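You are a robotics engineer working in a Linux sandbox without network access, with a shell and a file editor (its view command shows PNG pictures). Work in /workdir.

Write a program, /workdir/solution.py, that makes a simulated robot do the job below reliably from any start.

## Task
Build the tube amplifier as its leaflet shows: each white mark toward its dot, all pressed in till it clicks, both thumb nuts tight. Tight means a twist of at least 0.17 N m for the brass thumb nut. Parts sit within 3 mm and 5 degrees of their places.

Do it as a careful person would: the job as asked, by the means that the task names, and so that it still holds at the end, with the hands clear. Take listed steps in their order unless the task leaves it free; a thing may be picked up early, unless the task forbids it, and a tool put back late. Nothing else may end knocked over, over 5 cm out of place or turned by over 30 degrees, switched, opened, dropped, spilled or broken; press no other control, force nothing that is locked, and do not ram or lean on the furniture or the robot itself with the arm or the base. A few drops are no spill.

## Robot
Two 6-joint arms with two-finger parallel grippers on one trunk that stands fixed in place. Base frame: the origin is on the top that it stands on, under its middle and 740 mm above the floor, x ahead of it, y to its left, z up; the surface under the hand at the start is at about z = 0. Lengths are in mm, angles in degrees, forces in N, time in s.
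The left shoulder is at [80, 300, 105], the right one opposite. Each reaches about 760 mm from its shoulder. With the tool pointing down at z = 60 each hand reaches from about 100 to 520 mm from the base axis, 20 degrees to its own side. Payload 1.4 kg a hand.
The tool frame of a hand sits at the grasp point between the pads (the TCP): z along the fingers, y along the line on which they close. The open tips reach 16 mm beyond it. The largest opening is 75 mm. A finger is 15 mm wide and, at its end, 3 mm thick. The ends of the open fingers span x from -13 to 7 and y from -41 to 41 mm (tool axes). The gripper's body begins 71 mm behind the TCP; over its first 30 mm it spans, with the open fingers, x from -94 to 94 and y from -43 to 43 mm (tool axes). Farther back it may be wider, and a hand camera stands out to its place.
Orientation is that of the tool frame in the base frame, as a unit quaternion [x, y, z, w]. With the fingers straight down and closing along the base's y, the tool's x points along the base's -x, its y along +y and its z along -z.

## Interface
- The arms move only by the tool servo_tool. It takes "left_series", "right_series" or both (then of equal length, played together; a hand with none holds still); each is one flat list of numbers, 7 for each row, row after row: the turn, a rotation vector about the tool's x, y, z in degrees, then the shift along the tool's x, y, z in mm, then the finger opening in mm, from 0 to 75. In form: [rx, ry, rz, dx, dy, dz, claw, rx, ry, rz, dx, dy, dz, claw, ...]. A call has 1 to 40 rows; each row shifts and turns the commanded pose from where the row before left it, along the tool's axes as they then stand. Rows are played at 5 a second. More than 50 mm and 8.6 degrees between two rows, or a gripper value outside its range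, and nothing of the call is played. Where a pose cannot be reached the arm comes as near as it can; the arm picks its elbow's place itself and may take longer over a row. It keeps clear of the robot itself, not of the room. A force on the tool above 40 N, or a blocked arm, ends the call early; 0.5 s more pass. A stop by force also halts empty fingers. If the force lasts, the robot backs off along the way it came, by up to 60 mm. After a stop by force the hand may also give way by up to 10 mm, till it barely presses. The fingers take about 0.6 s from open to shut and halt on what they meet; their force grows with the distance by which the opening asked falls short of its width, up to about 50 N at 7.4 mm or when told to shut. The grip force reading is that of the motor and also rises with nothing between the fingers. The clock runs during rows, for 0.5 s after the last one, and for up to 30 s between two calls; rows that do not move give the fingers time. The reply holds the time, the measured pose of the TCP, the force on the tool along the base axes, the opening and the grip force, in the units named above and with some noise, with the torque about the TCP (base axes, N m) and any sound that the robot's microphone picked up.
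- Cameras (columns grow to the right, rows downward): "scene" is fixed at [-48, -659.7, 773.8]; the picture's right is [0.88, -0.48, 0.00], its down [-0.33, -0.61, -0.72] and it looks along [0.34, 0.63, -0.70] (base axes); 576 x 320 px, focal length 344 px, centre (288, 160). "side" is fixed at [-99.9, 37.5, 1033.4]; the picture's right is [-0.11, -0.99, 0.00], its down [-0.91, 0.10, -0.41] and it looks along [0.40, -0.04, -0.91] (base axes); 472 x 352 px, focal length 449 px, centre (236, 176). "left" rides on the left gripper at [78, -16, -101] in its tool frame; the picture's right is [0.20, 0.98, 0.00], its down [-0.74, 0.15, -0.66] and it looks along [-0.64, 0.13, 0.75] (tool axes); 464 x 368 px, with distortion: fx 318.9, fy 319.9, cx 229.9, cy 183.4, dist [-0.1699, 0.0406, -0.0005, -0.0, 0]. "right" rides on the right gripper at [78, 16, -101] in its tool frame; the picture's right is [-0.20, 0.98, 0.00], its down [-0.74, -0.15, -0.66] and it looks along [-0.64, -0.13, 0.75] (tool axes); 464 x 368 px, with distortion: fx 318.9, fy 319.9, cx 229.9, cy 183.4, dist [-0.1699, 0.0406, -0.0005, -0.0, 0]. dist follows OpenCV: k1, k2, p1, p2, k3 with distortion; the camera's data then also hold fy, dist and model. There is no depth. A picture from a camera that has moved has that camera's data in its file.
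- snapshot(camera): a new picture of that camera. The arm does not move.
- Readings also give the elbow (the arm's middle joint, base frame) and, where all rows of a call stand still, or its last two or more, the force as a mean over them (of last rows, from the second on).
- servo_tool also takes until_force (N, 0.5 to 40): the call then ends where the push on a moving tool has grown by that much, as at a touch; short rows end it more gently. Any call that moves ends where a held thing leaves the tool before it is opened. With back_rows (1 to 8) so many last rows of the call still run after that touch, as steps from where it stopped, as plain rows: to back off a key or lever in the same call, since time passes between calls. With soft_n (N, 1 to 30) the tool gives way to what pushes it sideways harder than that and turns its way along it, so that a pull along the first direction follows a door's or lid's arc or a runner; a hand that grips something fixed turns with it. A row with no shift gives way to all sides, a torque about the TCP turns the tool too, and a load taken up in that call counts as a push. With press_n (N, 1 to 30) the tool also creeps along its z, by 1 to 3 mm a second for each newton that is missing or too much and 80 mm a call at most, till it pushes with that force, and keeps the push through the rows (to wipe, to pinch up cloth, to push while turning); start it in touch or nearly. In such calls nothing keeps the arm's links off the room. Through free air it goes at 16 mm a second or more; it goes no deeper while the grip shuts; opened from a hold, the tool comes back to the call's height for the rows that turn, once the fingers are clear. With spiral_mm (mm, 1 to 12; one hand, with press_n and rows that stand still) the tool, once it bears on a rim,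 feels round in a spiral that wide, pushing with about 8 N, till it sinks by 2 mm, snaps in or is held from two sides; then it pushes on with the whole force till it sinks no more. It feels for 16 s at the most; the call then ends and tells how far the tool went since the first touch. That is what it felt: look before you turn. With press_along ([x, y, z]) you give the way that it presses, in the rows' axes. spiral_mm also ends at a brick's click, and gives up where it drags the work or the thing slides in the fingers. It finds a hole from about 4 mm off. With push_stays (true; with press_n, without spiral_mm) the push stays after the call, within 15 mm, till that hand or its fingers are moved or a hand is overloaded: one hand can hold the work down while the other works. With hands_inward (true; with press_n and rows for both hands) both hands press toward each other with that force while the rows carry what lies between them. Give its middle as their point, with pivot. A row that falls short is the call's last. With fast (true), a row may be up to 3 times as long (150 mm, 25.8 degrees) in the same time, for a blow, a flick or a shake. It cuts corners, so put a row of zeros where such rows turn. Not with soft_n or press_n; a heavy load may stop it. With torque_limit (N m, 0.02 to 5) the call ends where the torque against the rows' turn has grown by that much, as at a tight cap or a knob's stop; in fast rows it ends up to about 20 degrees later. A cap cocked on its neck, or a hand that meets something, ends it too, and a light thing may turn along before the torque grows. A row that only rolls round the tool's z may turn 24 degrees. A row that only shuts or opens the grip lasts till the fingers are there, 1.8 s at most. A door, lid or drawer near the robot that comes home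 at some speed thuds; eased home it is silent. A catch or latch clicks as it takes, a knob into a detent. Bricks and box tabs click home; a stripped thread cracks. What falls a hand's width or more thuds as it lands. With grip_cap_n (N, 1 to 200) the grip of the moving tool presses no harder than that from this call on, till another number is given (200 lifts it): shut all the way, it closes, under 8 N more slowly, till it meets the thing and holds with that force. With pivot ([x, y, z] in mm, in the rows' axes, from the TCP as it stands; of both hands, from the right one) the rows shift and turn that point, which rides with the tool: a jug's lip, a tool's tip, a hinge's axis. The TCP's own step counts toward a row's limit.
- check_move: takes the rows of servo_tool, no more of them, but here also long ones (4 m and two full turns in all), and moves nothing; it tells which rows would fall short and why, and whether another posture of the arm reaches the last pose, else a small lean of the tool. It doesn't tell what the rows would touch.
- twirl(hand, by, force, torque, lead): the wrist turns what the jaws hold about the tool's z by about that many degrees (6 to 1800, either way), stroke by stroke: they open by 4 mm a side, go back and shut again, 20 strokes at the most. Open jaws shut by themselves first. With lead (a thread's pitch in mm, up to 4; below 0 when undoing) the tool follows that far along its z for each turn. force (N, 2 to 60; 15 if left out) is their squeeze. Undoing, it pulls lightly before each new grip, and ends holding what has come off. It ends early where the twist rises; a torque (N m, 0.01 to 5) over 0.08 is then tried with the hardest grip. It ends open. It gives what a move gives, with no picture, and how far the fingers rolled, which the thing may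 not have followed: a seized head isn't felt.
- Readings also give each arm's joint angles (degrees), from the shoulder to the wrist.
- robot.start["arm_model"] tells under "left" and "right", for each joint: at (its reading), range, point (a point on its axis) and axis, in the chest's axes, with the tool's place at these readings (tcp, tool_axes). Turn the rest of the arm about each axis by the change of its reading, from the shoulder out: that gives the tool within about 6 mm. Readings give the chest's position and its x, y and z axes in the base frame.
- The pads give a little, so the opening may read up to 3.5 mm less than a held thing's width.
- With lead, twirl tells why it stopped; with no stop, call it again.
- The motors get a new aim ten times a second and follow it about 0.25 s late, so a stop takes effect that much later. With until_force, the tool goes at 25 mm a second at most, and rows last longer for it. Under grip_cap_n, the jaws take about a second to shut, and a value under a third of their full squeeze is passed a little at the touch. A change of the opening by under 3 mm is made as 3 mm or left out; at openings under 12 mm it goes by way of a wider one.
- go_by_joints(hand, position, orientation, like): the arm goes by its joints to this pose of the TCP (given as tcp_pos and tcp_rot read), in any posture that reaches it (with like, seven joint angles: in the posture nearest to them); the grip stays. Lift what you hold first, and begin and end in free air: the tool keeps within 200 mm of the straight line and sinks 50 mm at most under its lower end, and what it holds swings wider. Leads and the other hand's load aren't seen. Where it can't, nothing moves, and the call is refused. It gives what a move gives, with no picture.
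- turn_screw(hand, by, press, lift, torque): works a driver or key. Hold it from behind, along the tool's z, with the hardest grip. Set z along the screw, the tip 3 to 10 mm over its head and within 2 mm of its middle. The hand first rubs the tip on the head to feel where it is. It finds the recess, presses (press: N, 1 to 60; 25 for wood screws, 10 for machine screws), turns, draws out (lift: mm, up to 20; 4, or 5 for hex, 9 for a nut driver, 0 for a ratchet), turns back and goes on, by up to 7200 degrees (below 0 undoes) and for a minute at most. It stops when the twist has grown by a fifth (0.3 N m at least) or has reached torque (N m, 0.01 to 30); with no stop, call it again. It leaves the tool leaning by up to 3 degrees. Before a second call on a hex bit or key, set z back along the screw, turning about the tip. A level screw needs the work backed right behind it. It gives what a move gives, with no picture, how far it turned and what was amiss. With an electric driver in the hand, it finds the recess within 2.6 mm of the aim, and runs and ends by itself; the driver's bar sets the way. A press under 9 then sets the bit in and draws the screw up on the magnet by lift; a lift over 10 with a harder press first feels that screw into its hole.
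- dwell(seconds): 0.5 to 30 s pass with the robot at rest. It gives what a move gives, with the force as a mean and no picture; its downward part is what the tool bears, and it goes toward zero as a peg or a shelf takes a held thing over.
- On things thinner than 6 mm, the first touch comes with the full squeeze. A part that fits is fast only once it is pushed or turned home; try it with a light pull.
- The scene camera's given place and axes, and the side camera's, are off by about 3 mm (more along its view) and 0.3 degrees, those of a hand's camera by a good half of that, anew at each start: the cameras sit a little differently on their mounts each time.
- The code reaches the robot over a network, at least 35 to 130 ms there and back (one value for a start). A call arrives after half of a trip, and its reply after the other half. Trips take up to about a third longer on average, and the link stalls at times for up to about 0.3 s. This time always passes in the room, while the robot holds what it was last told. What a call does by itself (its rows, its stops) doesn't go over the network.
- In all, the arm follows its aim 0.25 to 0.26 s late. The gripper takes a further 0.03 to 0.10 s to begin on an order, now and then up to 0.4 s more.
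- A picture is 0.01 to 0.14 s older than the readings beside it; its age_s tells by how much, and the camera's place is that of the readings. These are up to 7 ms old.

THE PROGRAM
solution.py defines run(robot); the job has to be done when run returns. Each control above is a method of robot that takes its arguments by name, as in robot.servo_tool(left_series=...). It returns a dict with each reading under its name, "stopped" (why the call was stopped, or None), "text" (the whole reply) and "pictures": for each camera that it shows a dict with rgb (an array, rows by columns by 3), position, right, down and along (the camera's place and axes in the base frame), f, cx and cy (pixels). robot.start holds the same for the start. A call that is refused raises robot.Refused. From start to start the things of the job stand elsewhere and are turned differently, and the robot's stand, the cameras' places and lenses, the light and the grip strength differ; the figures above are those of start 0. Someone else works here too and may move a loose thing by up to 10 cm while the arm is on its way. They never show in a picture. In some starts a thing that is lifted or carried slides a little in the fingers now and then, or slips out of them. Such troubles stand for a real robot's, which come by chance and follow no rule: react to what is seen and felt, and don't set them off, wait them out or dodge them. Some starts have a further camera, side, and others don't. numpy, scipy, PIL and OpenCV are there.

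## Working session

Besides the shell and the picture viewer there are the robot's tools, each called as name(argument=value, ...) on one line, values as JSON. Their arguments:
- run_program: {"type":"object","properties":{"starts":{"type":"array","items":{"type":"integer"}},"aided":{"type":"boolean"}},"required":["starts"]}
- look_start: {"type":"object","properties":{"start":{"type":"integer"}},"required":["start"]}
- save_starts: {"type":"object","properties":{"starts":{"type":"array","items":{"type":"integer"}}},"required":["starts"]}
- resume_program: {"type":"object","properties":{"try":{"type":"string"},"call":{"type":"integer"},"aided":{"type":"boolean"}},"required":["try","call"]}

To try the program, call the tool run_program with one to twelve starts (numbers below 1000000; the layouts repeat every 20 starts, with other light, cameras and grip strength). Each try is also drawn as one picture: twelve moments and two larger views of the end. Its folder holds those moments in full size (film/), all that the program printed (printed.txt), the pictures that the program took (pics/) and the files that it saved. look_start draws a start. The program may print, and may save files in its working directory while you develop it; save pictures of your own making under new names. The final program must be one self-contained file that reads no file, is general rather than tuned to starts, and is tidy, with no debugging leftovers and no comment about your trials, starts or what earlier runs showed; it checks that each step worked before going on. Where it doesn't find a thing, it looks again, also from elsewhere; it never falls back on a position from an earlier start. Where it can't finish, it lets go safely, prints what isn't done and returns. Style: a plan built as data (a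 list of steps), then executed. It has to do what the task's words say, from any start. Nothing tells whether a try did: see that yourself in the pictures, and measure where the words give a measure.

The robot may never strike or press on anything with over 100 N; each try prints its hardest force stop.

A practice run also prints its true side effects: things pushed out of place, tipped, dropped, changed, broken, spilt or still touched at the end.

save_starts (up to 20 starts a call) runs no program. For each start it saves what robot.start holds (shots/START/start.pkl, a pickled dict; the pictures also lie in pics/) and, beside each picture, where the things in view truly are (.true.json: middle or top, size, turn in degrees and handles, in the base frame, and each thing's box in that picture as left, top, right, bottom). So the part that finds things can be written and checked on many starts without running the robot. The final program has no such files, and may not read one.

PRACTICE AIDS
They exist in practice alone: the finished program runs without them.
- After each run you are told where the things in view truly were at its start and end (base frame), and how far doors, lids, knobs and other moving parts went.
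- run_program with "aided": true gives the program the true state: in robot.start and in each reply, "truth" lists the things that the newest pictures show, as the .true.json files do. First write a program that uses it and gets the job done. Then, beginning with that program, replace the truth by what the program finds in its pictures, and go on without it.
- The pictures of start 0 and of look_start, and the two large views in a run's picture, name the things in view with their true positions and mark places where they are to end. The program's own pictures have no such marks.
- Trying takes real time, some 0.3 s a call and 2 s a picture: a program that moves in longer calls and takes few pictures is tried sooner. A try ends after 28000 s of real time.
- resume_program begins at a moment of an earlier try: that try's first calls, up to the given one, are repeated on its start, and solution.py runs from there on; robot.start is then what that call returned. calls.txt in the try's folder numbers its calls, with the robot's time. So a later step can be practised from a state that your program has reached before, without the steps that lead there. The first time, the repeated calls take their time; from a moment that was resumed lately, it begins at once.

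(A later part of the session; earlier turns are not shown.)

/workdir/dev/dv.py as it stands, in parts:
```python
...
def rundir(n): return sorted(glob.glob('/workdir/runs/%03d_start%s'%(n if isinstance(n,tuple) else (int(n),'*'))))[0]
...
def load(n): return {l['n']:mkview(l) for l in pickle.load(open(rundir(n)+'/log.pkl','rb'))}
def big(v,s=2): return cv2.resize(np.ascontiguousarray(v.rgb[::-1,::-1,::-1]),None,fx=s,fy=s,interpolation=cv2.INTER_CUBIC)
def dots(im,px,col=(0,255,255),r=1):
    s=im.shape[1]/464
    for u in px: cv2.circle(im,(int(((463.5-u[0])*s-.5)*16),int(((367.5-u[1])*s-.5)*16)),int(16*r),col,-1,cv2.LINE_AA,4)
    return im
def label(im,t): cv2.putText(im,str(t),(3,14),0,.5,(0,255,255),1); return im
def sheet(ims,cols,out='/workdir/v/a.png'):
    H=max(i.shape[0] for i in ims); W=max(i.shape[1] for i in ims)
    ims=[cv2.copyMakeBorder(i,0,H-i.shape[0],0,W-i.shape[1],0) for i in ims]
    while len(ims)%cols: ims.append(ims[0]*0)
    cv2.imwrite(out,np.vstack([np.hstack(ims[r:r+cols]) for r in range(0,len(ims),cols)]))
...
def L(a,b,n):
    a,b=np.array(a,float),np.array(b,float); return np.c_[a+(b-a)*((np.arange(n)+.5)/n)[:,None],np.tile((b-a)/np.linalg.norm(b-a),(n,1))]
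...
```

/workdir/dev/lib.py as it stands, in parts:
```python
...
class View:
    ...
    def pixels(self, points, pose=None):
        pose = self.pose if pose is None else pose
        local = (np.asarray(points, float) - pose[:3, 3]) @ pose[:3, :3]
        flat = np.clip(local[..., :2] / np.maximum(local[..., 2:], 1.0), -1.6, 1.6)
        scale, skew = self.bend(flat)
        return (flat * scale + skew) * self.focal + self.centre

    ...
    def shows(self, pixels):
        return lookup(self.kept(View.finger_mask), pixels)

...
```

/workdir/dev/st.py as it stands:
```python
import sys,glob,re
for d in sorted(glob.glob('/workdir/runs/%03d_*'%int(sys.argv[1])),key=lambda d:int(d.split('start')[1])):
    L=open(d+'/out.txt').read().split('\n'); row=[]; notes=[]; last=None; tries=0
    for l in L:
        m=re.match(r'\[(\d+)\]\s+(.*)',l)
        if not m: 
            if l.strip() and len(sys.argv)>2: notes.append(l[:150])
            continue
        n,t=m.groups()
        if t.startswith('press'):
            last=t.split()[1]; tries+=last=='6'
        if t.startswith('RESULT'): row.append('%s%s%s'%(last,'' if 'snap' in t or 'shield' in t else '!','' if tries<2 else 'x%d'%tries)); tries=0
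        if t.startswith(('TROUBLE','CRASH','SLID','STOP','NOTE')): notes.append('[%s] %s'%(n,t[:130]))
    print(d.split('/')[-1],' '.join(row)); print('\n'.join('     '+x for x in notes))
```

```bash
cd /workdir && python3 dev/st.py 45 | cut -c1-170 | sed -n '/start8002/,$p'; grep -n "stock" runs/045_start6007/out.txt | head -12 | cut -c1-220
```

```text
045_start8002 
     [49] NOTE survey 0 ['power tube']
     [75] NOTE survey -35 []
     [90] SLID [-0.8  0.6  4.7 -0.1 -2.4  0.8]
     [90] SLID [-0.3  0.1  0.3 -0.  -0.2 -0.1]
     [93] TROUBLE fit the left transformer left hand out of reach, approached as far as the arm can: row 1 (row 1: joint 4 at its end (1 is 
     [132] CRASH Traceback (most recent call last):
045_start8005 
     [49] NOTE survey 0 ['power tube']
     [75] NOTE survey -35 []
     [97] CRASH Traceback (most recent call last):
045_start9003 22x3 22x3 18x5 18x3 18 22x2 22 18x3 18! 18!
     [49] NOTE survey 0 ['power tube']
     [73] NOTE survey -35 []
     [104] TROUBLE fit the left transformer FORCED transformer
     [109] NOTE push home left transformer 2.4586475331183237
     [192] TROUBLE fit the right capacitor FORCED capacitor
     [197] NOTE push home right capacitor 7.05034753191002
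     [285] TROUBLE fit the left power tube FORCED power tube
     [290] NOTE push home left power tube 0.2949495179861401
     [343] TROUBLE fit the rectifier tube FORCED rectifier tube
     [348] NOTE push home rectifier tube 1.3168549888086432
     [437] TROUBLE fit the right small tube FORCED small tube
     [442] NOTE push home right small tube 1.9242444766555664
     [534] TROUBLE fit the left shield the shield is not where it was
     [542] NOTE gathered shield [257.6 263.7   9.1] 0 [209.  309.3   9.2]
     [544] TROUBLE fit the left shield a knob is not where it was
     [550] NOTE gathered knob [259.5 340.9   9.2] 0 [258.  337.4   9.8]
     [552] TROUBLE fit the left shield the shield is not where it was
     [560] NOTE gathered shield [214.  291.2  10.5] 0 [208.8 309.5   9.6]
     [601] TROUBLE fit the left shield FORCED shield
     [737] TROUBLE fit the right knob FORCED knob
     [742] NOTE push home right knob 1.8916050610418793
     [816] TROUBLE fit the guard bar FORCED one
     [891] TROUBLE fit the right thumb nut FORCED nut
     [978] TROUBLE fit the right thumb nut FORCED wind
     [1062] SLID [-0.5  0.   1.4 -0.1 -6.6  0. ]
     [1062] SLID [ 0.5 -0.1 -0.4 -0.   1.3 -0.1]
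     [1062] SLID [-0.4  0.1  0.1  0.1 -2.2  0.1]
045_start9006 22x3 26x4 22x5 18x3 18 22x3 22 22x3 22! 22!
     [49] NOTE survey 0 ['power tube']
     [73] NOTE survey -35 []
     [103] TROUBLE fit the left transformer FORCED transformer
     [108] NOTE push home left transformer 0.38920652399558264
     [194] TROUBLE fit the right capacitor FORCED capacitor
     [199] NOTE push home right capacitor 6.973751637855585
     [226] NOTE push home right capacitor 6.259077783797338
     [305] TROUBLE fit the left power tube FORCED power tube
     [310] NOTE push home left power tube 1.9295265960885217
     [359] TROUBLE fit the rectifier tube FORCED rectifier tube
     [364] NOTE push home rectifier tube 2.2271768652359185
     [453] TROUBLE fit the right small tube FORCED small tube
     [458] NOTE push home right small tube 0.1223414349841292
     [589] TROUBLE fit the left shield FORCED shield
     [740] TROUBLE fit the right knob FORCED knob
     [745] NOTE push home right knob 1.964851847937723
     [821] TROUBLE fit the guard bar FORCED one
     [898] TROUBLE fit the right thumb nut FORCED nut
     [992] TROUBLE fit the right thumb nut FORCED wind
4:[49]   stock guard bar [([202.0, -32.0, 24.0], 0, 1.1), ([202.0, 2.0, 24.0], 0, 0.33), ([202.0, -64.0, 24.0], 0, 0.33)]
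5:[49]   stock transformer [([419.0, -334.0, 55.0], 0, 1.58), ([422.0, 348.0, 54.0], 0, 0.49)]
6:[49]   stock capacitor [([419.0, 273.0, 57.0], 0, 1.4), ([419.0, -409.0, 58.0], 0, 0.51)]
7:[49]   stock power tube [([419.0, 197.0, 65.0], 0, 0.94)]
8:[49]   stock rectifier tube [([344.0, -259.0, 71.0], 0, 1.44)]
9:[49]   stock thumb nut [([265.0, -259.0, 17.0], 0, 1.25), ([204.0, -259.0, 17.0], 0, 0.7), ([340.0, -536.0, 16.0], 0, 0.17), ([443.0, 248.0, 17.0], 0, 0.14)]
10:[49]   stock knob [([265.0, 348.0, 21.0], 0, 1.31), ([265.0, -410.0, 21.0], 0, 1.16), ([421.0, 153.0, 20.0], 0, 0.11)]
11:[49]   stock shield [([265.0, 198.0, 35.0], 0, 1.75), ([265.0, -335.0, 35.0], 0, 1.12), ([265.0, 272.0, 36.0], 0, 0.99)]
12:[49]   stock small tube [([344.0, 195.0, 38.0], 0, 1.51), ([344.0, -335.0, 38.0], 0, 1.14), ([345.0, 273.0, 37.0], 0, 0.73), ([378.0, 154.0, 38.0], 0, 0.29)]
14:[73]   stock power tube [([418.0, -259.0, 66.0], 0, 1.43)]
78:[164]   stock capacitor []
79:[166]   stock capacitor []
```

```bash
cd /workdir && cat src/e_parts.py
```

```text
# ---------------------------------------------------------------- the parts

@dataclass(frozen=True, eq=False)
class Kind:
    """A part's shape, from the middle of its body's bottom, turned as it sits on the chassis."""
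    name: str
    radius: float
    height: float
    width: float                    # the grip's opening when it is held
    grip: float                     # the height at which it is held
    stands: float = MAT_Z           # the height at which it is laid out
    spigot: float = 0.0             # how far it goes on below its body
    sunk: float = 0.0               # up to what height it is hidden unless it is held
    square: bool = False
    length: float = 0.0             # of a flat bar, how far it runs along y to either side
    holes: tuple = ()               # y, radius
    walls: tuple = ()               # radius, low, high
    rims: tuple = ()                # radius, height: edges that show on the near side
    rings: tuple = ()               # radius, height: edges that show all round
    stripe: tuple = ()              # the white mark on its wall: x, low, high
    pointer: tuple = ()             # the white mark on its top: from x, to x, half width
    paints: tuple = ()              # colour, radius, height
    hue: str = "grey"               # the colour of its middle, from any side
    pins: tuple = ()                # the radius of their circle, low, high
    vent: float = 0.0               # the radius of a hole in its top
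    any_way: bool = False           # whether it may be seen from below, too

    @property
    def marked(self):
        return bool(self.stripe or self.pointer)

    def lifted(self):
        """The same kind with nothing of it hidden."""
        return replace(self, sunk=0.0)

    def plain(self):
        """The same kind in any colour, as glare or shade may make it."""
        return replace(self, paints=())

    def fallen(self):
        """The same kind lying about, with its mark anywhere."""
        return replace(self.lifted, stripe=(), pointer=(), any_way=True,
                       paints=tuple(paint for paint in self.paints if paint[2] < self.height - 3))

    @property
    def racked(self):
        return bool(self.spigot or self.sunk)

    @property
    def girth(self):
        """How high its axis is when it lies on its side."""
        return self.width / 2 if self.square else self.radius

    @property
    def depth(self):
        """How deep it stands in its rack."""
        return RACK_Z - self.stands + self.spigot if self.racked else 0.0

    @property
    def levels(self):
        """The heights at which it may come to stand."""
        grounds = (0.0, MAT_Z, RACK_Z, DECK_Z, DECK_Z + SOCKET_Z)
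        return sorted({self.stands, *(ground + self.spigot for ground in grounds)})

    def resting(self, tilt):
        """How high its middle is when it lies at a tilt."""
        tilt = np.radians(tilt)
        return self.girth * np.sin(tilt) + (self.height / 2 - 3) * abs(np.cos(tilt))

    def body(self, eye, spacing=3.0):
        axis = np.zeros(2)
        shapes = [flanks(eye, axis, *wall, 1.3 * spacing) for wall in self.walls]
        shapes += [near_rim(eye, UP * z, radius, 180 if z < 1 and eye[2] < -radius else 75, spacing)
                   for radius, z in self.rims]
        shapes += [arc(UP * z, radius, spacing=spacing) if eye[2] > z or not self.any_way
                   else near_rim(eye, UP * z, radius, 75, spacing)
                   for radius, z in self.rings if eye[2] > z or radius > 0.6 * self.radius]
        if self.square:
            shapes.append(box_edges(eye, self.width / 2 + 0.2, self.height, 1.3 * spacing))
        if self.length:
            corners = [(x * self.radius, y * self.length, self.height)
                       for x, y in ((1, 1), (-1, 1), (-1, -1), (1, -1), (1, 1))]
            shapes += [stroke(start, end, spacing * (2.5 if start[0] == end[0] else 1))
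                       for start, end in zip(corners, corners[1:])]
            shapes += [arc((0, y, self.height), radius, spacing=spacing * radius / 6)
                       for y, radius in self.holes]
        shape = np.vstack(shapes)
        return shape[shape[:, 2] >= self.sunk]

    def pin_edges(self, eye):
        """What the eye can see of its pins."""
        radius, low, high = self.pins
        feet = near_rim(eye, np.zeros(3), radius, 90, radius / 2.5)[:, :3]
        shape = np.vstack([stroke(foot + UP * low, foot + UP * high, 1.6) for foot in feet])
        return shape[~hidden(eye, shape[:, :3], [(0, 0, self.girth, high + 1, self.height)])]

    def outline(self, eye):
        shapes = [self.body(eye)]
        if self.stripe and eye[0] < 2 * self.stripe[0] - 0.4 * abs(eye[1]):
            x, low, high = self.stripe
            shapes += [stroke((x, y, low + 1.5), (x, y, high - 1.5)) for y in (-2.2, 2.2)]
            shapes += [stroke((x, -1, z), (x, 1, z), 1.0) for z in (low, high)]
        if self.pointer:
            (start, end, half), z = self.pointer, self.height + 0.3
            shapes += [stroke((start + 1, y, z), (end - 1, y, z), 2.0) for y in (-half, half)]
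            shapes += [stroke((x, -0.5, z), (x, 0.5, z)) for x in (start, end)]
        return np.vstack(shapes)

    def hull(self):
        """Points on its surface."""
        rings = [arc(UP * z, self.radius, spacing=8)[:, :3]
                 for z in np.linspace(0, self.height, int(self.height / 12) + 2)]
        return np.vstack(rings + [-UP * self.spigot])


def box_edges(eye, half, height, spacing, rounding=5.0):
    """The silhouette of a square box with rounded edges."""
    core = np.array([half, half, height / 2]) - rounding
    shapes = []
    for first, second, along in (np.roll(np.eye(3), shift, 0) for shift in range(3)):
        for one, other in itertools.product((first, -first), (second, -second)):
            middle = UP * height / 2 + (one + other) * core
            facing = (eye - middle) @ one - rounding, (eye - middle) @ other - rounding
            if facing[0] * facing[1] < 0:
                middle += rounding * (abs(facing[1]) * one + abs(facing[0]) * other) / np.hypot(*facing)
                shapes.append(stroke(middle - along * core, middle + along * core, spacing))
    return np.vstack(shapes)


IN_RACK = dict(stands=RACK_Z, spigot=13.5, pins=(8.7, -10, -1.5))
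TRANSFORMER = Kind("transformer", 29.0, 58.7, 45.8, 37.0, **IN_RACK, square=True,
                   stripe=(-23.3, 5.4, 54.8), pointer=(-19.5, -4.0, 2.1),
                   paints=(("green", 21, 35), ("green", 12, 57)), hue="green")
CAPACITOR = Kind("capacitor", 17.5, 62.6, 33.8, 39.0, **IN_RACK, walls=((17.35, 5, 56),),
                 rims=((16.4, 0.95),), rings=((13.2, 62.1),), stripe=(-18.25, 1.8, 60.7),
                 pointer=(-17.9, -4.2, 2.1),
                 paints=(("blue", 17, 20), ("blue", 17, 45), ("grey", 8, 62)), hue="blue")
POWER_TUBE = Kind("power tube", 16.3, 80.0, 28.8, 52.0, **IN_RACK,
                  walls=((15.9, 3, 17), (14.9, 30, 62)),
                  rims=((15.9, 0.5), (12.25, 29.3), (12.25, 64.3), (11.1, 76.9)),
                  stripe=(-16.4, 1.1, 22.4), paints=(("red", 16, 8), ("red", 16, 17)))
RECTIFIER = Kind("rectifier tube", 16.3, 92.0, 28.8, 54.0, **IN_RACK,
                 walls=((15.9, 3, 17), (14.9, 30, 73)),
                 rims=((15.9, 0.5), (12.25, 29.3), (12.25, 76.3), (11.1, 88.9)),
                 stripe=(-16.4, 1.1, 22.4), paints=(("dark", 16, 8), ("dark", 16, 17)))
SMALL_TUBE = Kind("small tube", 10.5, 56.0, 19.3, 36.0, sunk=19.0, walls=((10.55, 9, 45),),
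                  rims=((9.55, 6.8), (8.7, 11.5), (8.75, 45.6), (7.35, 53.8)), rings=((7.35, 53.8),),
                  paints=(("slate", 3, 34),), pins=(6.0, 0.5, 5.5))
SHIELD = Kind("shield", 13.9, 53.2, 26.9, 33.0, walls=((13.75, 4, 48),), rims=((14.05, 0.3),),
              rings=((12.07, 53.2), (6.73, 53.2)), paints=(("grey", 9.5, 53), ("dark", 2, 53)),
              vent=6.73)
KNOB = Kind("knob", 15.0, 22.1, 25.1, 16.0, walls=((13.0, 8, 18),), rims=((15.0, 0),),
            rings=((11.9, 22.1),), pointer=(0.0, 13.6, 1.35), paints=(("black", 13, 10),))
NUT = Kind("thumb nut", 12.7, 15.2, 24.0, 13.5, rims=((12.65, 6.1),),
           rings=((12.0, 15.2), (3.0, 15.2)), paints=(("brass", 8, 15.2),))
BAR = Kind("guard bar", 20.0, 5.0, 39.8, 2.5, stands=21.0, length=142.25,
           holes=((0, 8.8), (32.5, 8.8), (-32.5, 8.8), (65, 8.8), (-65, 8.8), (125, 3.8), (-125, 3.8)))
# How many the kit has of each, the most distinct first.
KIT = {BAR: 1, TRANSFORMER: 2, CAPACITOR: 2, POWER_TUBE: 2, RECTIFIER: 1, NUT: 2, KNOB: 2, SHIELD: 3,
       SMALL_TUBE: 3}
KINDS = tuple(KIT)


@dataclass(eq=False)
class Part:
    kind: Kind
    pose: np.ndarray
    merit: float = 0.0
    turned: bool = False            # whether its mark has been seen
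    fitted: bool = False

    @property
    def place(self):
        return self.pose[:3, 3]

    @property
    def middle(self):
        return carry(self.pose, UP * self.kind.height / 2)

    @property
    def lying(self):
        return tilt_of(self.pose) > 20

    @property
    def model(self):
        """The kind whose outline it shows."""
        return self.kind.fallen if self.lying else self.kind

    @property
    def reversed(self):
        """The same lying part, end for end."""
        return Part(self.kind, toppled(self.kind, self.middle, bearing(-self.pose[:3, 2]),
                                       180 - tilt_of(self.pose)))

    @property
    def top(self):
        return self.middle[2] + (self.kind.resting(tilt_of(self.pose)) if self.lying
                                 else self.kind.height / 2)

    @property
    def overhang(self):
        """How far it rises above the fingers that hold it."""
        return self.top - carry(self.pose, UP * self.kind.grip)[2]

    @property
    def pillar(self):
        return (*self.middle[:2], self.kind.radius, 2 * self.middle[2] - self.top, self.top)

    @property
    def block(self):
        kind = self.kind
        if not self.lying:
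            return block(self.pose, self.top, kind.radius, (0, kind.length))
        middle = upright(carry(self.pose, UP * (kind.height - kind.spigot) / 2), bearing(self.pose[:3, 2]))
        return block(middle, self.top, 5.0, ((kind.height + kind.spigot) / 2 - 5, kind.girth - 5))

    def resembles(self, other):
        return np.hypot(np.linalg.norm(self.middle - other.middle) / 9,
                        np.linalg.norm(self.pose[:3, 2] - other.pose[:3, 2]) / 0.4) < 1


def toppled(kind, middle, heading, tilt=90.0):
    """The pose of a part whose top has fallen toward a heading."""
    return upright(middle, heading) @ frame(rotation=turn([0, tilt, 0])) @ frame(-UP * kind.height / 2)
```

```bash
cd /workdir && cat src/e_search.py; cat dev/t_up.py; cat dev/dv.py | head -70
```

```text
# ---------------------------------------------------------------- finding parts in a picture

# Colours as ranges of hue, saturation and value.
PAINTS = {"green": ((70, 175), (0.17, 1), (0, 1)), "blue": ((200, 255), (0.33, 1), (0, 1)),
          "red": ((-18, 18), (0.6, 1), (0, 1)), "brass": ((28, 60), (0.55, 1), (0, 1)),
          "black": ((-60, 300), (0, 1), (0, 0.18)), "dark": ((-60, 300), (0, 1), (0, 0.28)),
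          "grey": ((-60, 300), (0, 0.36), (0, 1)), "slate": ((-60, 300), (0, 0.4), (0, 0.4))}


def paint_map(view, paint):
    hsv = cv2.cvtColor(view.image / 255, cv2.COLOR_RGB2HSV)
    hsv[..., 0] = (hsv[..., 0] + 60) % 360 - 60
    low, high = np.array(PAINTS[paint]).T
    return ((hsv >= low) & (hsv <= high)).all(2)


def edge_maps(view):
    """For eight directions, how clearly an edge runs that way near each pixel."""
    dx, dy = (cv2.Sobel(view.image, -1, *order) / 8 for order in ((1, 0), (0, 1)))
    level, maps = 1.5 + 0.03 * view.image.mean(2), []
    for angle in np.radians(np.arange(8) * 22.5):
        across = np.linalg.norm(dy * np.cos(angle) - dx * np.sin(angle), axis=2)
        along = np.linalg.norm(dx * np.cos(angle) + dy * np.sin(angle), axis=2)
        clear = np.clip((across - 1.2 * along) / level - 0.3, 0, 1)
        maps.append(cv2.dilate(clear.astype(np.float32), np.ones((3, 3), np.uint8)))
    return np.stack(maps, -1)


def facing(view, places, points):
    """Points, given for an eye toward -x, turned toward the camera at each of the places."""
    away = (places - view.eye)[:, :2] @ [1, 1j]
    flat = (away / np.abs(away))[:, None] * (points[:, :2] @ [1, 1j])
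    return places[:, None] + np.stack([flat.real, flat.imag, 0 * flat.real + points[:, 2]], -1)


def painted(view, kind, places):
    """At which of the places the kind's colours show."""
    fits = np.ones(len(places), bool)
    for paint, radius, height in kind.paints if len(places) else ():
        pixels = view.pixels(facing(view, places, arc(UP * height, radius, 180, 60, radius / 3)[:, :3]))
        seen = view.shows(pixels)
        fits &= (lookup(view.kept(paint_map, paint), pixels) & seen).sum(1) > 0.45 * seen.sum(1)
    return fits


def matches(view, points, onward, pillars=()):
    """How well each row of outline points, which runs toward onward, lies on edges."""
    pixels = view.pixels(points)
    ways = np.rint(np.angle((view.pixels(onward) - pixels) @ [1, 1j]) * 8 / np.pi).astype(int) % 8
    seen = view.shows(pixels) & ~hidden(view.eye, points, pillars)
    match = np.take_along_axis(lookup(view.kept(edge_maps), pixels), ways[..., None], -1)[..., 0]
    return (match * seen).sum(1) / (seen.sum(1) + 0.3 * (~seen).sum(1))


def likely_poses(view, kind, centre, reach, pillars, count):
    """The upright poses on a centre's level at which the kind's body best matches the picture."""
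    places = centre + grid((-reach, reach), (-reach, reach), (0, 0), spacing=2.5)
    places = places[view.shows(view.pixels(places + UP * kind.height / 2))]
    places = places[~hidden(view.eye, places + UP * 0.7 * kind.height, pillars)]
    places = places[painted(view, kind, places)]
    if not len(places):
        return []

    def rate(shape, spin=np.eye(3)):
        points, onward = (facing(view, places, (shape[:, :3] + step * shape[:, 3:]) @ spin.T)
                          for step in (0, 0.5))
        return matches(view, points, onward, pillars)

    if kind.holes:
        places = places[np.argsort(-rate(arc(UP * kind.height, kind.holes[0][1])))[:40]]
    found = []
    for yaw in range(180) if kind.length else range(0, 90, 9) if kind.square else [0]:
        spin = turn(UP * yaw)
        scores = rate(kind.body(spin.T @ [-180, 0, 200], 5.0), spin)
        found += [(scores[i], places[i], bearing(places[i] - view.eye) + yaw)
                  for i in np.argsort(-scores)[:300] if scores[i] > 0.4]
    poses = []
    for _, place, yaw in sorted(found, key=lambda entry: -entry[0]):
        if len(poses) < count and all(np.linalg.norm(place - pose[:3, 3]) > 7 for pose in poses):
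            poses.append(upright(place, yaw))
    return poses


def turn_to_mark(view, kind, pose, pillars=()):
    """The pose turned so that the white mark lies where the picture shows one; or None."""
    lines = []
    if kind.stripe:
        x, low, high = kind.stripe
        lines.append(np.linspace((x, 0, low + 3), (x, 0, high - 3), 8))
    if kind.pointer:
        start, end, _ = kind.pointer
        lines.append(np.linspace((start + 3, 0, kind.height), (end - 2, 0, kind.height), 5))
    best, found = 0.25, None
    for yaw in range(0, 360, 90 if kind.square else 3):
        turned = pose @ upright((0, 0, 0), yaw)
        front = carry(inverse(turned), view.eye)
        contrasts = []
        for line in lines:
            if line[0, 2] < kind.height and front[0] > 2 * line[0, 0] - 0.3 * abs(front[1]):
                continue
            points = carry(turned, [line + (0, aside, 0) for aside in (0, -4.5, 4.5)])
            pixels = view.pixels(points)
            white = view.colours(pixels).min(2) + 12
            seen = (view.shows(pixels) & ~hidden(view.eye, points, pillars)).all(0)
            if seen.sum() >= 3:
                contrasts.append(np.percentile((1 - white[1:].max(0) / white[0])[seen], 30))
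        if contrasts and max(contrasts) > best:
            best, found = max(contrasts), turned
    return found


def fit_part(view, kind, pose, spread, pillars=(), start=None):
    """The part near this pose, as the picture has it: first its body, then its mark."""
    fit = fit_outline(view, pose if start is None else start, kind.body, spread, (5, 4, 3, 2), pillars,
                      prior=pose)
    turned = turn_to_mark(view, kind, fit.pose, pillars) if kind.marked else None
    if turned is not None:
        prior = pose @ upright((0, 0, 0), yaw_of(inverse(pose) @ turned))
        fit = fit_outline(view, turned, kind.outline, spread, (3, 2), pillars, prior=prior)
    whole = len(kind.body(carry(inverse(fit.pose), view.eye)))
    merit = fit.support * min(1.0, fit.count / (0.6 * whole)) - 0.1 * (kind.marked and turned is None)
    return Part(kind, fit.pose, merit, turned is not None)


def search(view, kind, centre, reach, pillars=(), count=6):
    """The parts of a kind that show near a centre, the surest first."""
    parts = [fit_part(view, kind, pose, [4, 4, 1.5, 0.3, 0.3, 6], pillars)
             for pose in likely_poses(view, kind, centre, reach, pillars, count)]
    return apart(part for part in parts if part.merit > 0.55 and painted(view, kind, part.place[None])[0])


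def likely_falls(view, kind, floor, pillars, count):
    """The poses, over these points of a floor, at which a fallen part best matches the picture."""
    hued, found = cv2.blur(view.kept(paint_map, kind.hue).astype(np.float32), (7, 7)) > 0.6, []
    for tilt in (90, 48) if kind.square else (90,):
        places = floor + UP * kind.resting(tilt)
        pixels = view.pixels(places)
        places = places[view.shows(pixels) & lookup(hued, pixels)
                        & (np.linalg.norm(places - view.eye, axis=1) < 360)]
        places = places[~hidden(view.eye, places, pillars)]
        for heading in range(0, 360, 6) if len(places) else ():
            pose = toppled(kind, (0, 0, 0), heading, tilt)
            shape = kind.body(carry(inverse(pose), (-140, 0, 200)), 5.0)
            ends = [carry(pose, shape[:, :3] + step * shape[:, 3:]) for step in (0, 0.5)]
            rough = matches(view, *(facing(view, places, points[::4]) for points in ends))
            best = places[np.argsort(-rough)[:60]]
            scores = matches(view, *(facing(view, best, points) for points in ends), pillars)
            found += [(scores[i], toppled(kind, best[i], bearing(best[i] - view.eye) + heading, tilt))
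                      for i in np.argsort(-scores)[:8] if scores[i] > 0.35]
    return distinct([Part(kind, pose, score) for score, pose in found], count)


def distinct(parts, count):
    """The surest few of the parts whose poses differ."""
    kept = []
    for part in sorted(parts, key=lambda part: -part.merit):
        if len(kept) < count and not any(map(part.resembles, kept)):
            kept.append(part)
    return kept


def end_signs(view, kind, pose, pillars):
    """How much a fallen part's pins, or the hole in its top, speak for its lying this way round."""
    eye = carry(inverse(pose), view.eye)
    pins = kind.pin_edges(eye) if kind.pins else []
    if len(pins) > 8:
        ends = (carry(pose, pins[None, :, :3] + step * pins[:, 3:]) for step in (0, 0.5))
        return (matches(view, *ends, pillars)[0] - 0.45) * len(pins) / 120
    for end, sign in ((UP * kind.height, 1), (np.zeros(3), -1)):
        if kind.vent and sign * unit(eye - end)[2] > 0.25:
            rings = (arc(end, share * kind.vent, spacing=share * 2)[:, :3] for share in (0.65, 1.4))
            hole, lid = (view.colours(view.pixels(carry(pose, ring))).mean(1) + 1 for ring in rings)
            return sign * np.clip(np.percentile(1 - hole / lid, 20) - 0.17, -0.15, 0.15)
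    return 0.0


def fit_fallen(view, kind, pose, pillars=(), doubt=1.0):
    """The fallen part near this pose, as the picture has it."""
    middle = frame(UP * kind.height / 2)
    fit = fit_outline(view, pose @ middle,
                      lambda eye: kind.fallen.body(carry(middle, eye)) - np.r_[middle[:3, 3], 0, 0, 0],
                      doubt * np.array([5, 5, 4, 6, 6, 6]), (7, 5, 4, 3, 2), pillars)
    pose = fit.pose @ inverse(middle)
    eye = carry(inverse(pose), view.eye)
    merit = fit.support * min(1.0, fit.count / (0.6 * len(kind.fallen.body(eye))))
    merit += end_signs(view, kind, pose, pillars)
    for paint, radius, height in kind.fallen.paints:
        pixels = view.pixels(carry(pose, near_rim(eye, UP * height, radius, 60, radius / 3)[:, :3]))
        seen = view.shows(pixels)
        merit -= 0.3 * ((lookup(view.kept(paint_map, paint), pixels) & seen).sum() < 0.3 * seen.sum())
    return Part(kind, toppled(kind, fit.pose[:3, 3], bearing(pose[:3, 2]), tilt_of(pose)), merit)


def confirm_fallen(views, part, pillars):
    """A fallen part as all the views that could show it have it; its merit is their sum."""
    kind = part.kind
    views = [view for view in views if np.linalg.norm(view.eye - part.middle) < 400
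             and share_in_view(view, part, pillars) > 0.6]
    views = sorted(views, key=lambda view: np.linalg.norm(view.eye - part.middle))[:7]
    for doubt in (1.0, 0.7, 0.4):
        seen = [fit_fallen(view, kind, part.pose, pillars, doubt) for view in views]
        good = [other for other in seen if other.merit > 0.45]
        if not good:
            return replace(part, merit=0.0)
        axis = unit(np.mean([other.pose[:3, 2] for other in good], 0))
        pose = toppled(kind, np.mean([other.middle for other in good], 0), bearing(axis),
                       np.degrees(np.arccos(axis[2])))
        part = Part(kind, pose, sum(max(-0.15, other.merit - 0.45) for other in seen))
    return part


def search_fallen(views, kind, floor, pillars):
    """The parts of a kind that these views show lying on a floor, the surest first."""
    guesses = [fit_fallen(view, kind, guess.pose, pillars)
               for view in views for guess in likely_falls(view, kind.fallen, floor, pillars, 6)]
    parts = [confirm_fallen(views, part, pillars)
             for part in distinct([guess for guess in guesses if guess.merit > 0.45], 10)]
    parts += [confirm_fallen(views, part.reversed, pillars) for part in distinct(parts, 4)]
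    return distinct([part for part in parts if part.lying], 8)


def share_in_view(view, part, pillars):
    """How much of a part's outline the view can show."""
    points = carry(part.pose, part.model.body(carry(inverse(part.pose), view.eye))[:, :3])
    return (view.shows(view.pixels(points)) & ~hidden(view.eye, points, pillars)).mean()


def apart(parts):
    """The surest of some parts of a kind, so that no two are in one place."""
    kept = []
    for part in sorted(parts, key=lambda part: -part.merit):
        if all(np.linalg.norm((part.middle - other.middle)[:2]) > 1.4 * part.kind.radius for other in kept):
            kept.append(part)
    return kept


from feas import *
seed=int(sys.argv[1]); rng=np.random.default_rng(seed)
steps={'fit the left transformer':TRANSFORMER,'fit the right capacitor':CAPACITOR,'fit the left power':POWER_TUBE,'fit the rectifier':RECTIFIER,'fit the left small':SMALL_TUBE,'fit the middle shield':SHIELD,'fit the left knob':KNOB}
for n in range(int(sys.argv[2])):
    step,kind=list(steps.items())[n%7]
    B=state(115,step,42); bar=B.loose(BAR); B.layout+=[replace(p) for p in bar]; slot=[s.slot for s in PLAN if step in s.name][0]
    part=B.parts_for(slot)[0]
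    while True:
        place=B.ground(carry(B.chassis,[(rng.uniform(-260,90),rng.uniform(-380,380),0)]))[0]
        if place[2]>60: place[2]=DECK_Z+SOCKET_Z*(kind.height>50)
        part.pose=toppled(kind,place+UP*kind.girth,rng.uniform(0,360)); part.turned=False
        pts=carry(part.pose,np.linspace((0,0,-kind.spigot),(0,0,kind.height),5))
        if clearance(pts,B.things(part)+B.supports())>kind.girth*.9 and min(np.linalg.norm((place-a.base)[:2]) for a in B.arms.values())>170: break
    t=time.time(); out=[kind.name[:6],B.from_chassis(place)[:2].round().astype(int).tolist(),round(place[2]),'h%d'%bearing(part.pose[:3,2])]
    mark=[rng.uniform(0,360) if not kind.square else 90*rng.integers(4)]
    def pick(w):
        if not w.arm: raise Trouble('NONE')
        a,b=w.part.pose@w.grasp,w.goal@w.grasp; B.w=w; out.append('| %s%.0f y%d l%d'%(w.arm.name[0],w.cost,yaw_of(a),lean_of(a)))
    def set_down(arm,pose):
        b=pose@B.w.grasp; B.w.part.pose=pose; out.append('> %s y%d l%d t%d'%(B.from_chassis(pose[:3,3])[:2].round().astype(int).tolist(),yaw_of(b),lean_of(b),tilt_of(pose)))
    def find_mark(p):
        true=p.pose@upright((0,0,0),mark[0])
        if abs(B.askew(true))<125 or not kind.stripe or kind.pointer: p.pose,p.turned=true,True; out.append('mark%d'%B.askew(true))
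        else: p.pose=upright(p.place,yaw_of(B.chassis)+180); mark[0]=wrap(yaw_of(true)-yaw_of(p.pose)); out.append('back')
    def looks(*a): return [0]
    import lib; lib.confirm_fallen=lambda v,p,q: replace(p,merit=1.0*(p is part))
    B.pick,B.set_down,B.find_mark,B.looks=pick,set_down,find_mark,looks
    B.loose=lambda k,B=B:[part] if k is kind else []
    try: w=B.fetch(slot,slot.rim+slot.over+12); out.append('OK y%d'%yaw_of(w.goal@w.grasp))
    except Trouble as e: out.append('FAIL %s'%e)
    print(*out,'%.0fs'%(time.time()-t),flush=True)
import pickle, glob, sys, time
from lib import *
import lib; lib.say=lambda *a:None
np.set_printoptions(suppress=True,linewidth=220,precision=2)
PIC=dict(f=318.9,fy=319.9,cx=229.9,cy=183.4,dist=[-0.1699,0.0406,-0.0005,0,0],right=[1,0,0],down=[0,1,0],along=[0,0,1],position=[0,0,0])
def rundir(n): return sorted(glob.glob('/workdir/runs/%03d_start%s'%(n if isinstance(n,tuple) else (int(n),'*'))))[0]
def pk(n,f): return pickle.load(open(rundir(n)+'/'+f+'.pkl','rb'))
def mkview(l):
    v=View(dict(PIC,rgb=l['rgb'] if l['rgb'].ndim==3 else cv2.imdecode(l['rgb'],1)))
    for k in('n','hand','joints','opening','reading','mount','pose','truth','notes'): setattr(v,k,l[k])
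    return v
def load(n): return {l['n']:mkview(l) for l in pickle.load(open(rundir(n)+'/log.pkl','rb'))}
def big(v,s=2): return cv2.resize(np.ascontiguousarray(v.rgb[::-1,::-1,::-1]),None,fx=s,fy=s,interpolation=cv2.INTER_CUBIC)
def dots(im,px,col=(0,255,255),r=1):
    s=im.shape[1]/464
    for u in px: cv2.circle(im,(int(((463.5-u[0])*s-.5)*16),int(((367.5-u[1])*s-.5)*16)),int(16*r),col,-1,cv2.LINE_AA,4)
    return im
def label(im,t): cv2.putText(im,str(t),(3,14),0,.5,(0,255,255),1); return im
def sheet(ims,cols,out='/workdir/v/a.png'):
    H=max(i.shape[0] for i in ims); W=max(i.shape[1] for i in ims)
    ims=[cv2.copyMakeBorder(i,0,H-i.shape[0],0,W-i.shape[1],0) for i in ims]
    while len(ims)%cols: ims.append(ims[0]*0)
    cv2.imwrite(out,np.vstack([np.hstack(ims[r:r+cols]) for r in range(0,len(ims),cols)]))
class FakeRobot:
    Refused=KeyError
    def __init__(s,n=0): s.start=pickle.load(open(f'/workdir/shots/{n}/start.pkl','rb'))
def shape_fit(items, outline, p0, free=None, reaches=(4,3,2,1.5,1.5), pose_spread=None, prior=None, verbose=True):
    """items: list of [view, pose, group]; outline(p, eye) -> Nx6 in thing frame; p0 dict. pose_spread: 6 sigmas per group (None = fixed)."""
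    from scipy.optimize import least_squares
    p=dict(p0); free=list(free or p0); groups=sorted({it[2] for it in items}) if pose_spread is not None else []
    x=np.r_[[p[k] for k in free],np.zeros(6*len(groups))]; x0=x.copy()
    def unpack(x): return dict(p,**dict(zip(free,x))),{g:x[len(free)+6*i:len(free)+6*i+6] for i,g in enumerate(groups)}
    def shape(q,d,it):
        P=nudged(it[1],d[it[2]]) if groups else it[1]
        s=outline(q,carry(inverse(P),it[0].eye)); return carry(P,s[:,:3]),s[:,3:]@P[:3,:3].T
    for reach in reaches:
        q,d=unpack(x); obs=[]
        for it in items:
            v=it[0]; pts,tan=shape(q,d,it); seen=v.shows(v.pixels(pts))
            if len(it)>3: seen&=~hidden(v.eye,pts,it[3])
            f,nrm,st=v.edges(pts,tan,reach); obs.append((f,nrm,np.clip(st-.3,0,1)*seen,pts))
        def res(x,raw=False):
            q,d=unpack(x); out=[]
            for it,(f,nrm,w,p0_) in zip(items,obs):
                pts=shape(q,d,it)[0]
                if len(pts)!=len(f): pts=p0_
                m=((it[0].pixels(pts)-f)*nrm).sum(1); c=.25*reach; out.append(m if raw else np.sign(m)*c*np.sqrt(np.log1p((m/c)**2)*w))
            if raw: return out
            pr=[(x[i]-x0[i])/(prior or {}).get(k,5) for i,k in enumerate(free)]
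            return np.concatenate(out+[np.array(pr)*.3]+[d[g]/pose_spread*.3 for g in groups])
        r=least_squares(res,x,x_scale='jac',max_nfev=12); x=r.x
    q,d=unpack(x); raw=res(x,True); good=[(abs(m)<1)&(o[2]>.2) for m,o in zip(raw,obs)]
    cov=np.linalg.pinv(r.jac.T@r.jac)*.09
    if verbose: print({k:(round(float(q[k]),2),round(float(np.sqrt(cov[i,i])),2)) for i,k in enumerate(free)},'rms %.2f'%np.sqrt(np.mean(np.concatenate([m[g] for m,g in zip(raw,good)])**2)),'good %.2f'%(sum(g.sum() for g in good)/sum(len(g) for g in good)))
    return q,d,[shape(q,d,it)[0] for it in items],good
def crop(v,pts,good=None,size=300,pad=1.25,txt=None):
    px=v.pixels(pts); c=(px.min(0)+px.max(0))/2; h=max(12,(px.max(0)-px.min(0)).max()*pad/2); s=size/2/h
    M=np.array([[-s,0,size/2+s*c[0]],[0,-s,size/2+s*c[1]]]); im=cv2.warpAffine(np.ascontiguousarray(v.rgb[...,::-1]),M,(size,size),flags=cv2.INTER_CUBIC)
    for i,u in enumerate(px@M[:,:2].T+M[:,2]):
        if good is not False: cv2.circle(im,(int(u[0]*16),int(u[1]*16)),20,(0,255,0) if good is None or good[i] else (255,0,255),-1,cv2.LINE_AA,4)
    return label(im,v.n if txt is None else txt)
def N(c,r,n,mid=0,half=180):
    t=np.radians(mid+half*(2*(np.arange(n)+.5)/n-1)); x,y=np.cos(t),np.sin(t); return np.c_[c[0]+r*x,c[1]+r*y,c[2]+0*t,-y,x,0*t]
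def NR(e,c,r,n,half=80): return N(c,r,n,bearing(e[:2]-np.array(c[:2])),half)
def FR(e,c,r,n,half=80): return N(c,r,n,bearing(e[:2]-np.array(c[:2]))+180,half)
def L(a,b,n):
    a,b=np.array(a,float),np.array(b,float); return np.c_[a+(b-a)*((np.arange(n)+.5)/n)[:,None],np.tile((b-a)/np.linalg.norm(b-a),(n,1))]
def FL(e,c,r,lo,hi,n):
    c=np.array(c[:2],float); t=e[:2]-c; h=np.degrees(np.arccos(min(1,r/np.linalg.norm(t)))); S=[np.r_[c,0]+turn(UP*(bearing(t)+s*h))[:,0]*r for s in(-1,1)]
    return np.vstack([L(s+UP*lo,s+UP*hi,n) for s in S])
```

```bash
cd /workdir && cat dev/feas.py; cat p; cat dev/sub.py; ./p <<'E'
ims=[]
for st in (6007,6008,6009,6010,6011,6012,6013):
    V=load((45,st)); L=[l for l in open(rundir((45,st))+'/out.txt') if 'dropped' in l][0]; n0=int(L[1:L.index(']')])
    T=[t for v in V.values() if v.n>n0 and v.truth for t in v.truth if t.get('tilt',0)>15]
    t=T[-1] if T else None
    print(st,t and (t['name'],t['centre'],t['tilt'],t['yaw']))
    c=np.array(t['centre'],float)
    vs=[v for v in V.values() if v.n>n0 and v.shows(v.pixels(c[None]))[0]]
    vs=sorted(vs,key=lambda v:np.linalg.norm(v.pixels(c[None])[0]-[230,120])+np.linalg.norm(v.eye-c))
    print(len(vs))
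    if vs: ims.append(label(dots(big(vs[0],1),vs[0].pixels(c[None]),r=2),'%d %d'%(st,vs[0].n)))
sheet(ims,4)
E
```

```text
from dv import *
import os,sys
src=open('/workdir/src/z_run.py').read(); exec(src[:src.index('ATTEMPTS')])
def state(st,step,run=39):
    d=rundir((run,st)); n=[l.split(']')[0][1:] for l in open(d+'/out.txt') if '== state' in l and step in l][0]; S=pk((run,st),'state/'+n)
    B=Builder(FakeRobot(st%20),[s.slot for s in PLAN if s.slot]); B.chassis=S['bench']['chassis']
    B.parts=[Part(**dict(p,kind=KN[p['kind']])) for p in S['parts']]; B.layout=[Part(**dict(p,kind=KN[p['kind']])) for p in S['racked']]
    for h,a in B.arms.items(): a.chain.errors=S['arms'][h]['errors']; a.lens=S['arms'][h]['lens']
    return B
#!/bin/bash
# run python from stdin with dev helpers
cd /workdir/dev; PYTHONPATH=$PYTHONPATH:/workdir/dev python3 -c "from dv import *; from sub import *; exec(sys.stdin.read())"
def _path(f): return '/workdir/'+(f if '/' in f else 'src/%s.py'%f)
def sub(f,a,b):
    f=_path(f); s=open(f).read(); assert s.count(a)>=1,(f,a); open(f,'w').write(s.replace(a,b))
def cut(f,a,b,new):
    f=_path(f); s=open(f).read(); i=s.index(a); j=s.index(b,i) if b else len(s); open(f,'w').write(s[:i]+new+s[j:])
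6007 ('can capacitor', [463.0, -355.0, 39.0], 34, -74.0)
54
6008 ('red-based power tube', [411.0, 294.0, 41.0], 92, -48.0)
30
6009 ('black-based rectifier tube', [281.0, -258.0, 25.0], 92, 158.0)
58
6010 ('output transformer', [456.0, 467.0, 23.0], 90, -8.0)
37
6011 ('output transformer', [268.0, 326.0, 32.0], 90, -63.0)
39
6012 ('can capacitor', [412.0, -470.0, 29.0], 49, -173.0)
41
6013 ('output transformer', [483.0, 437.0, 23.0], 90, -2.0)
31
```

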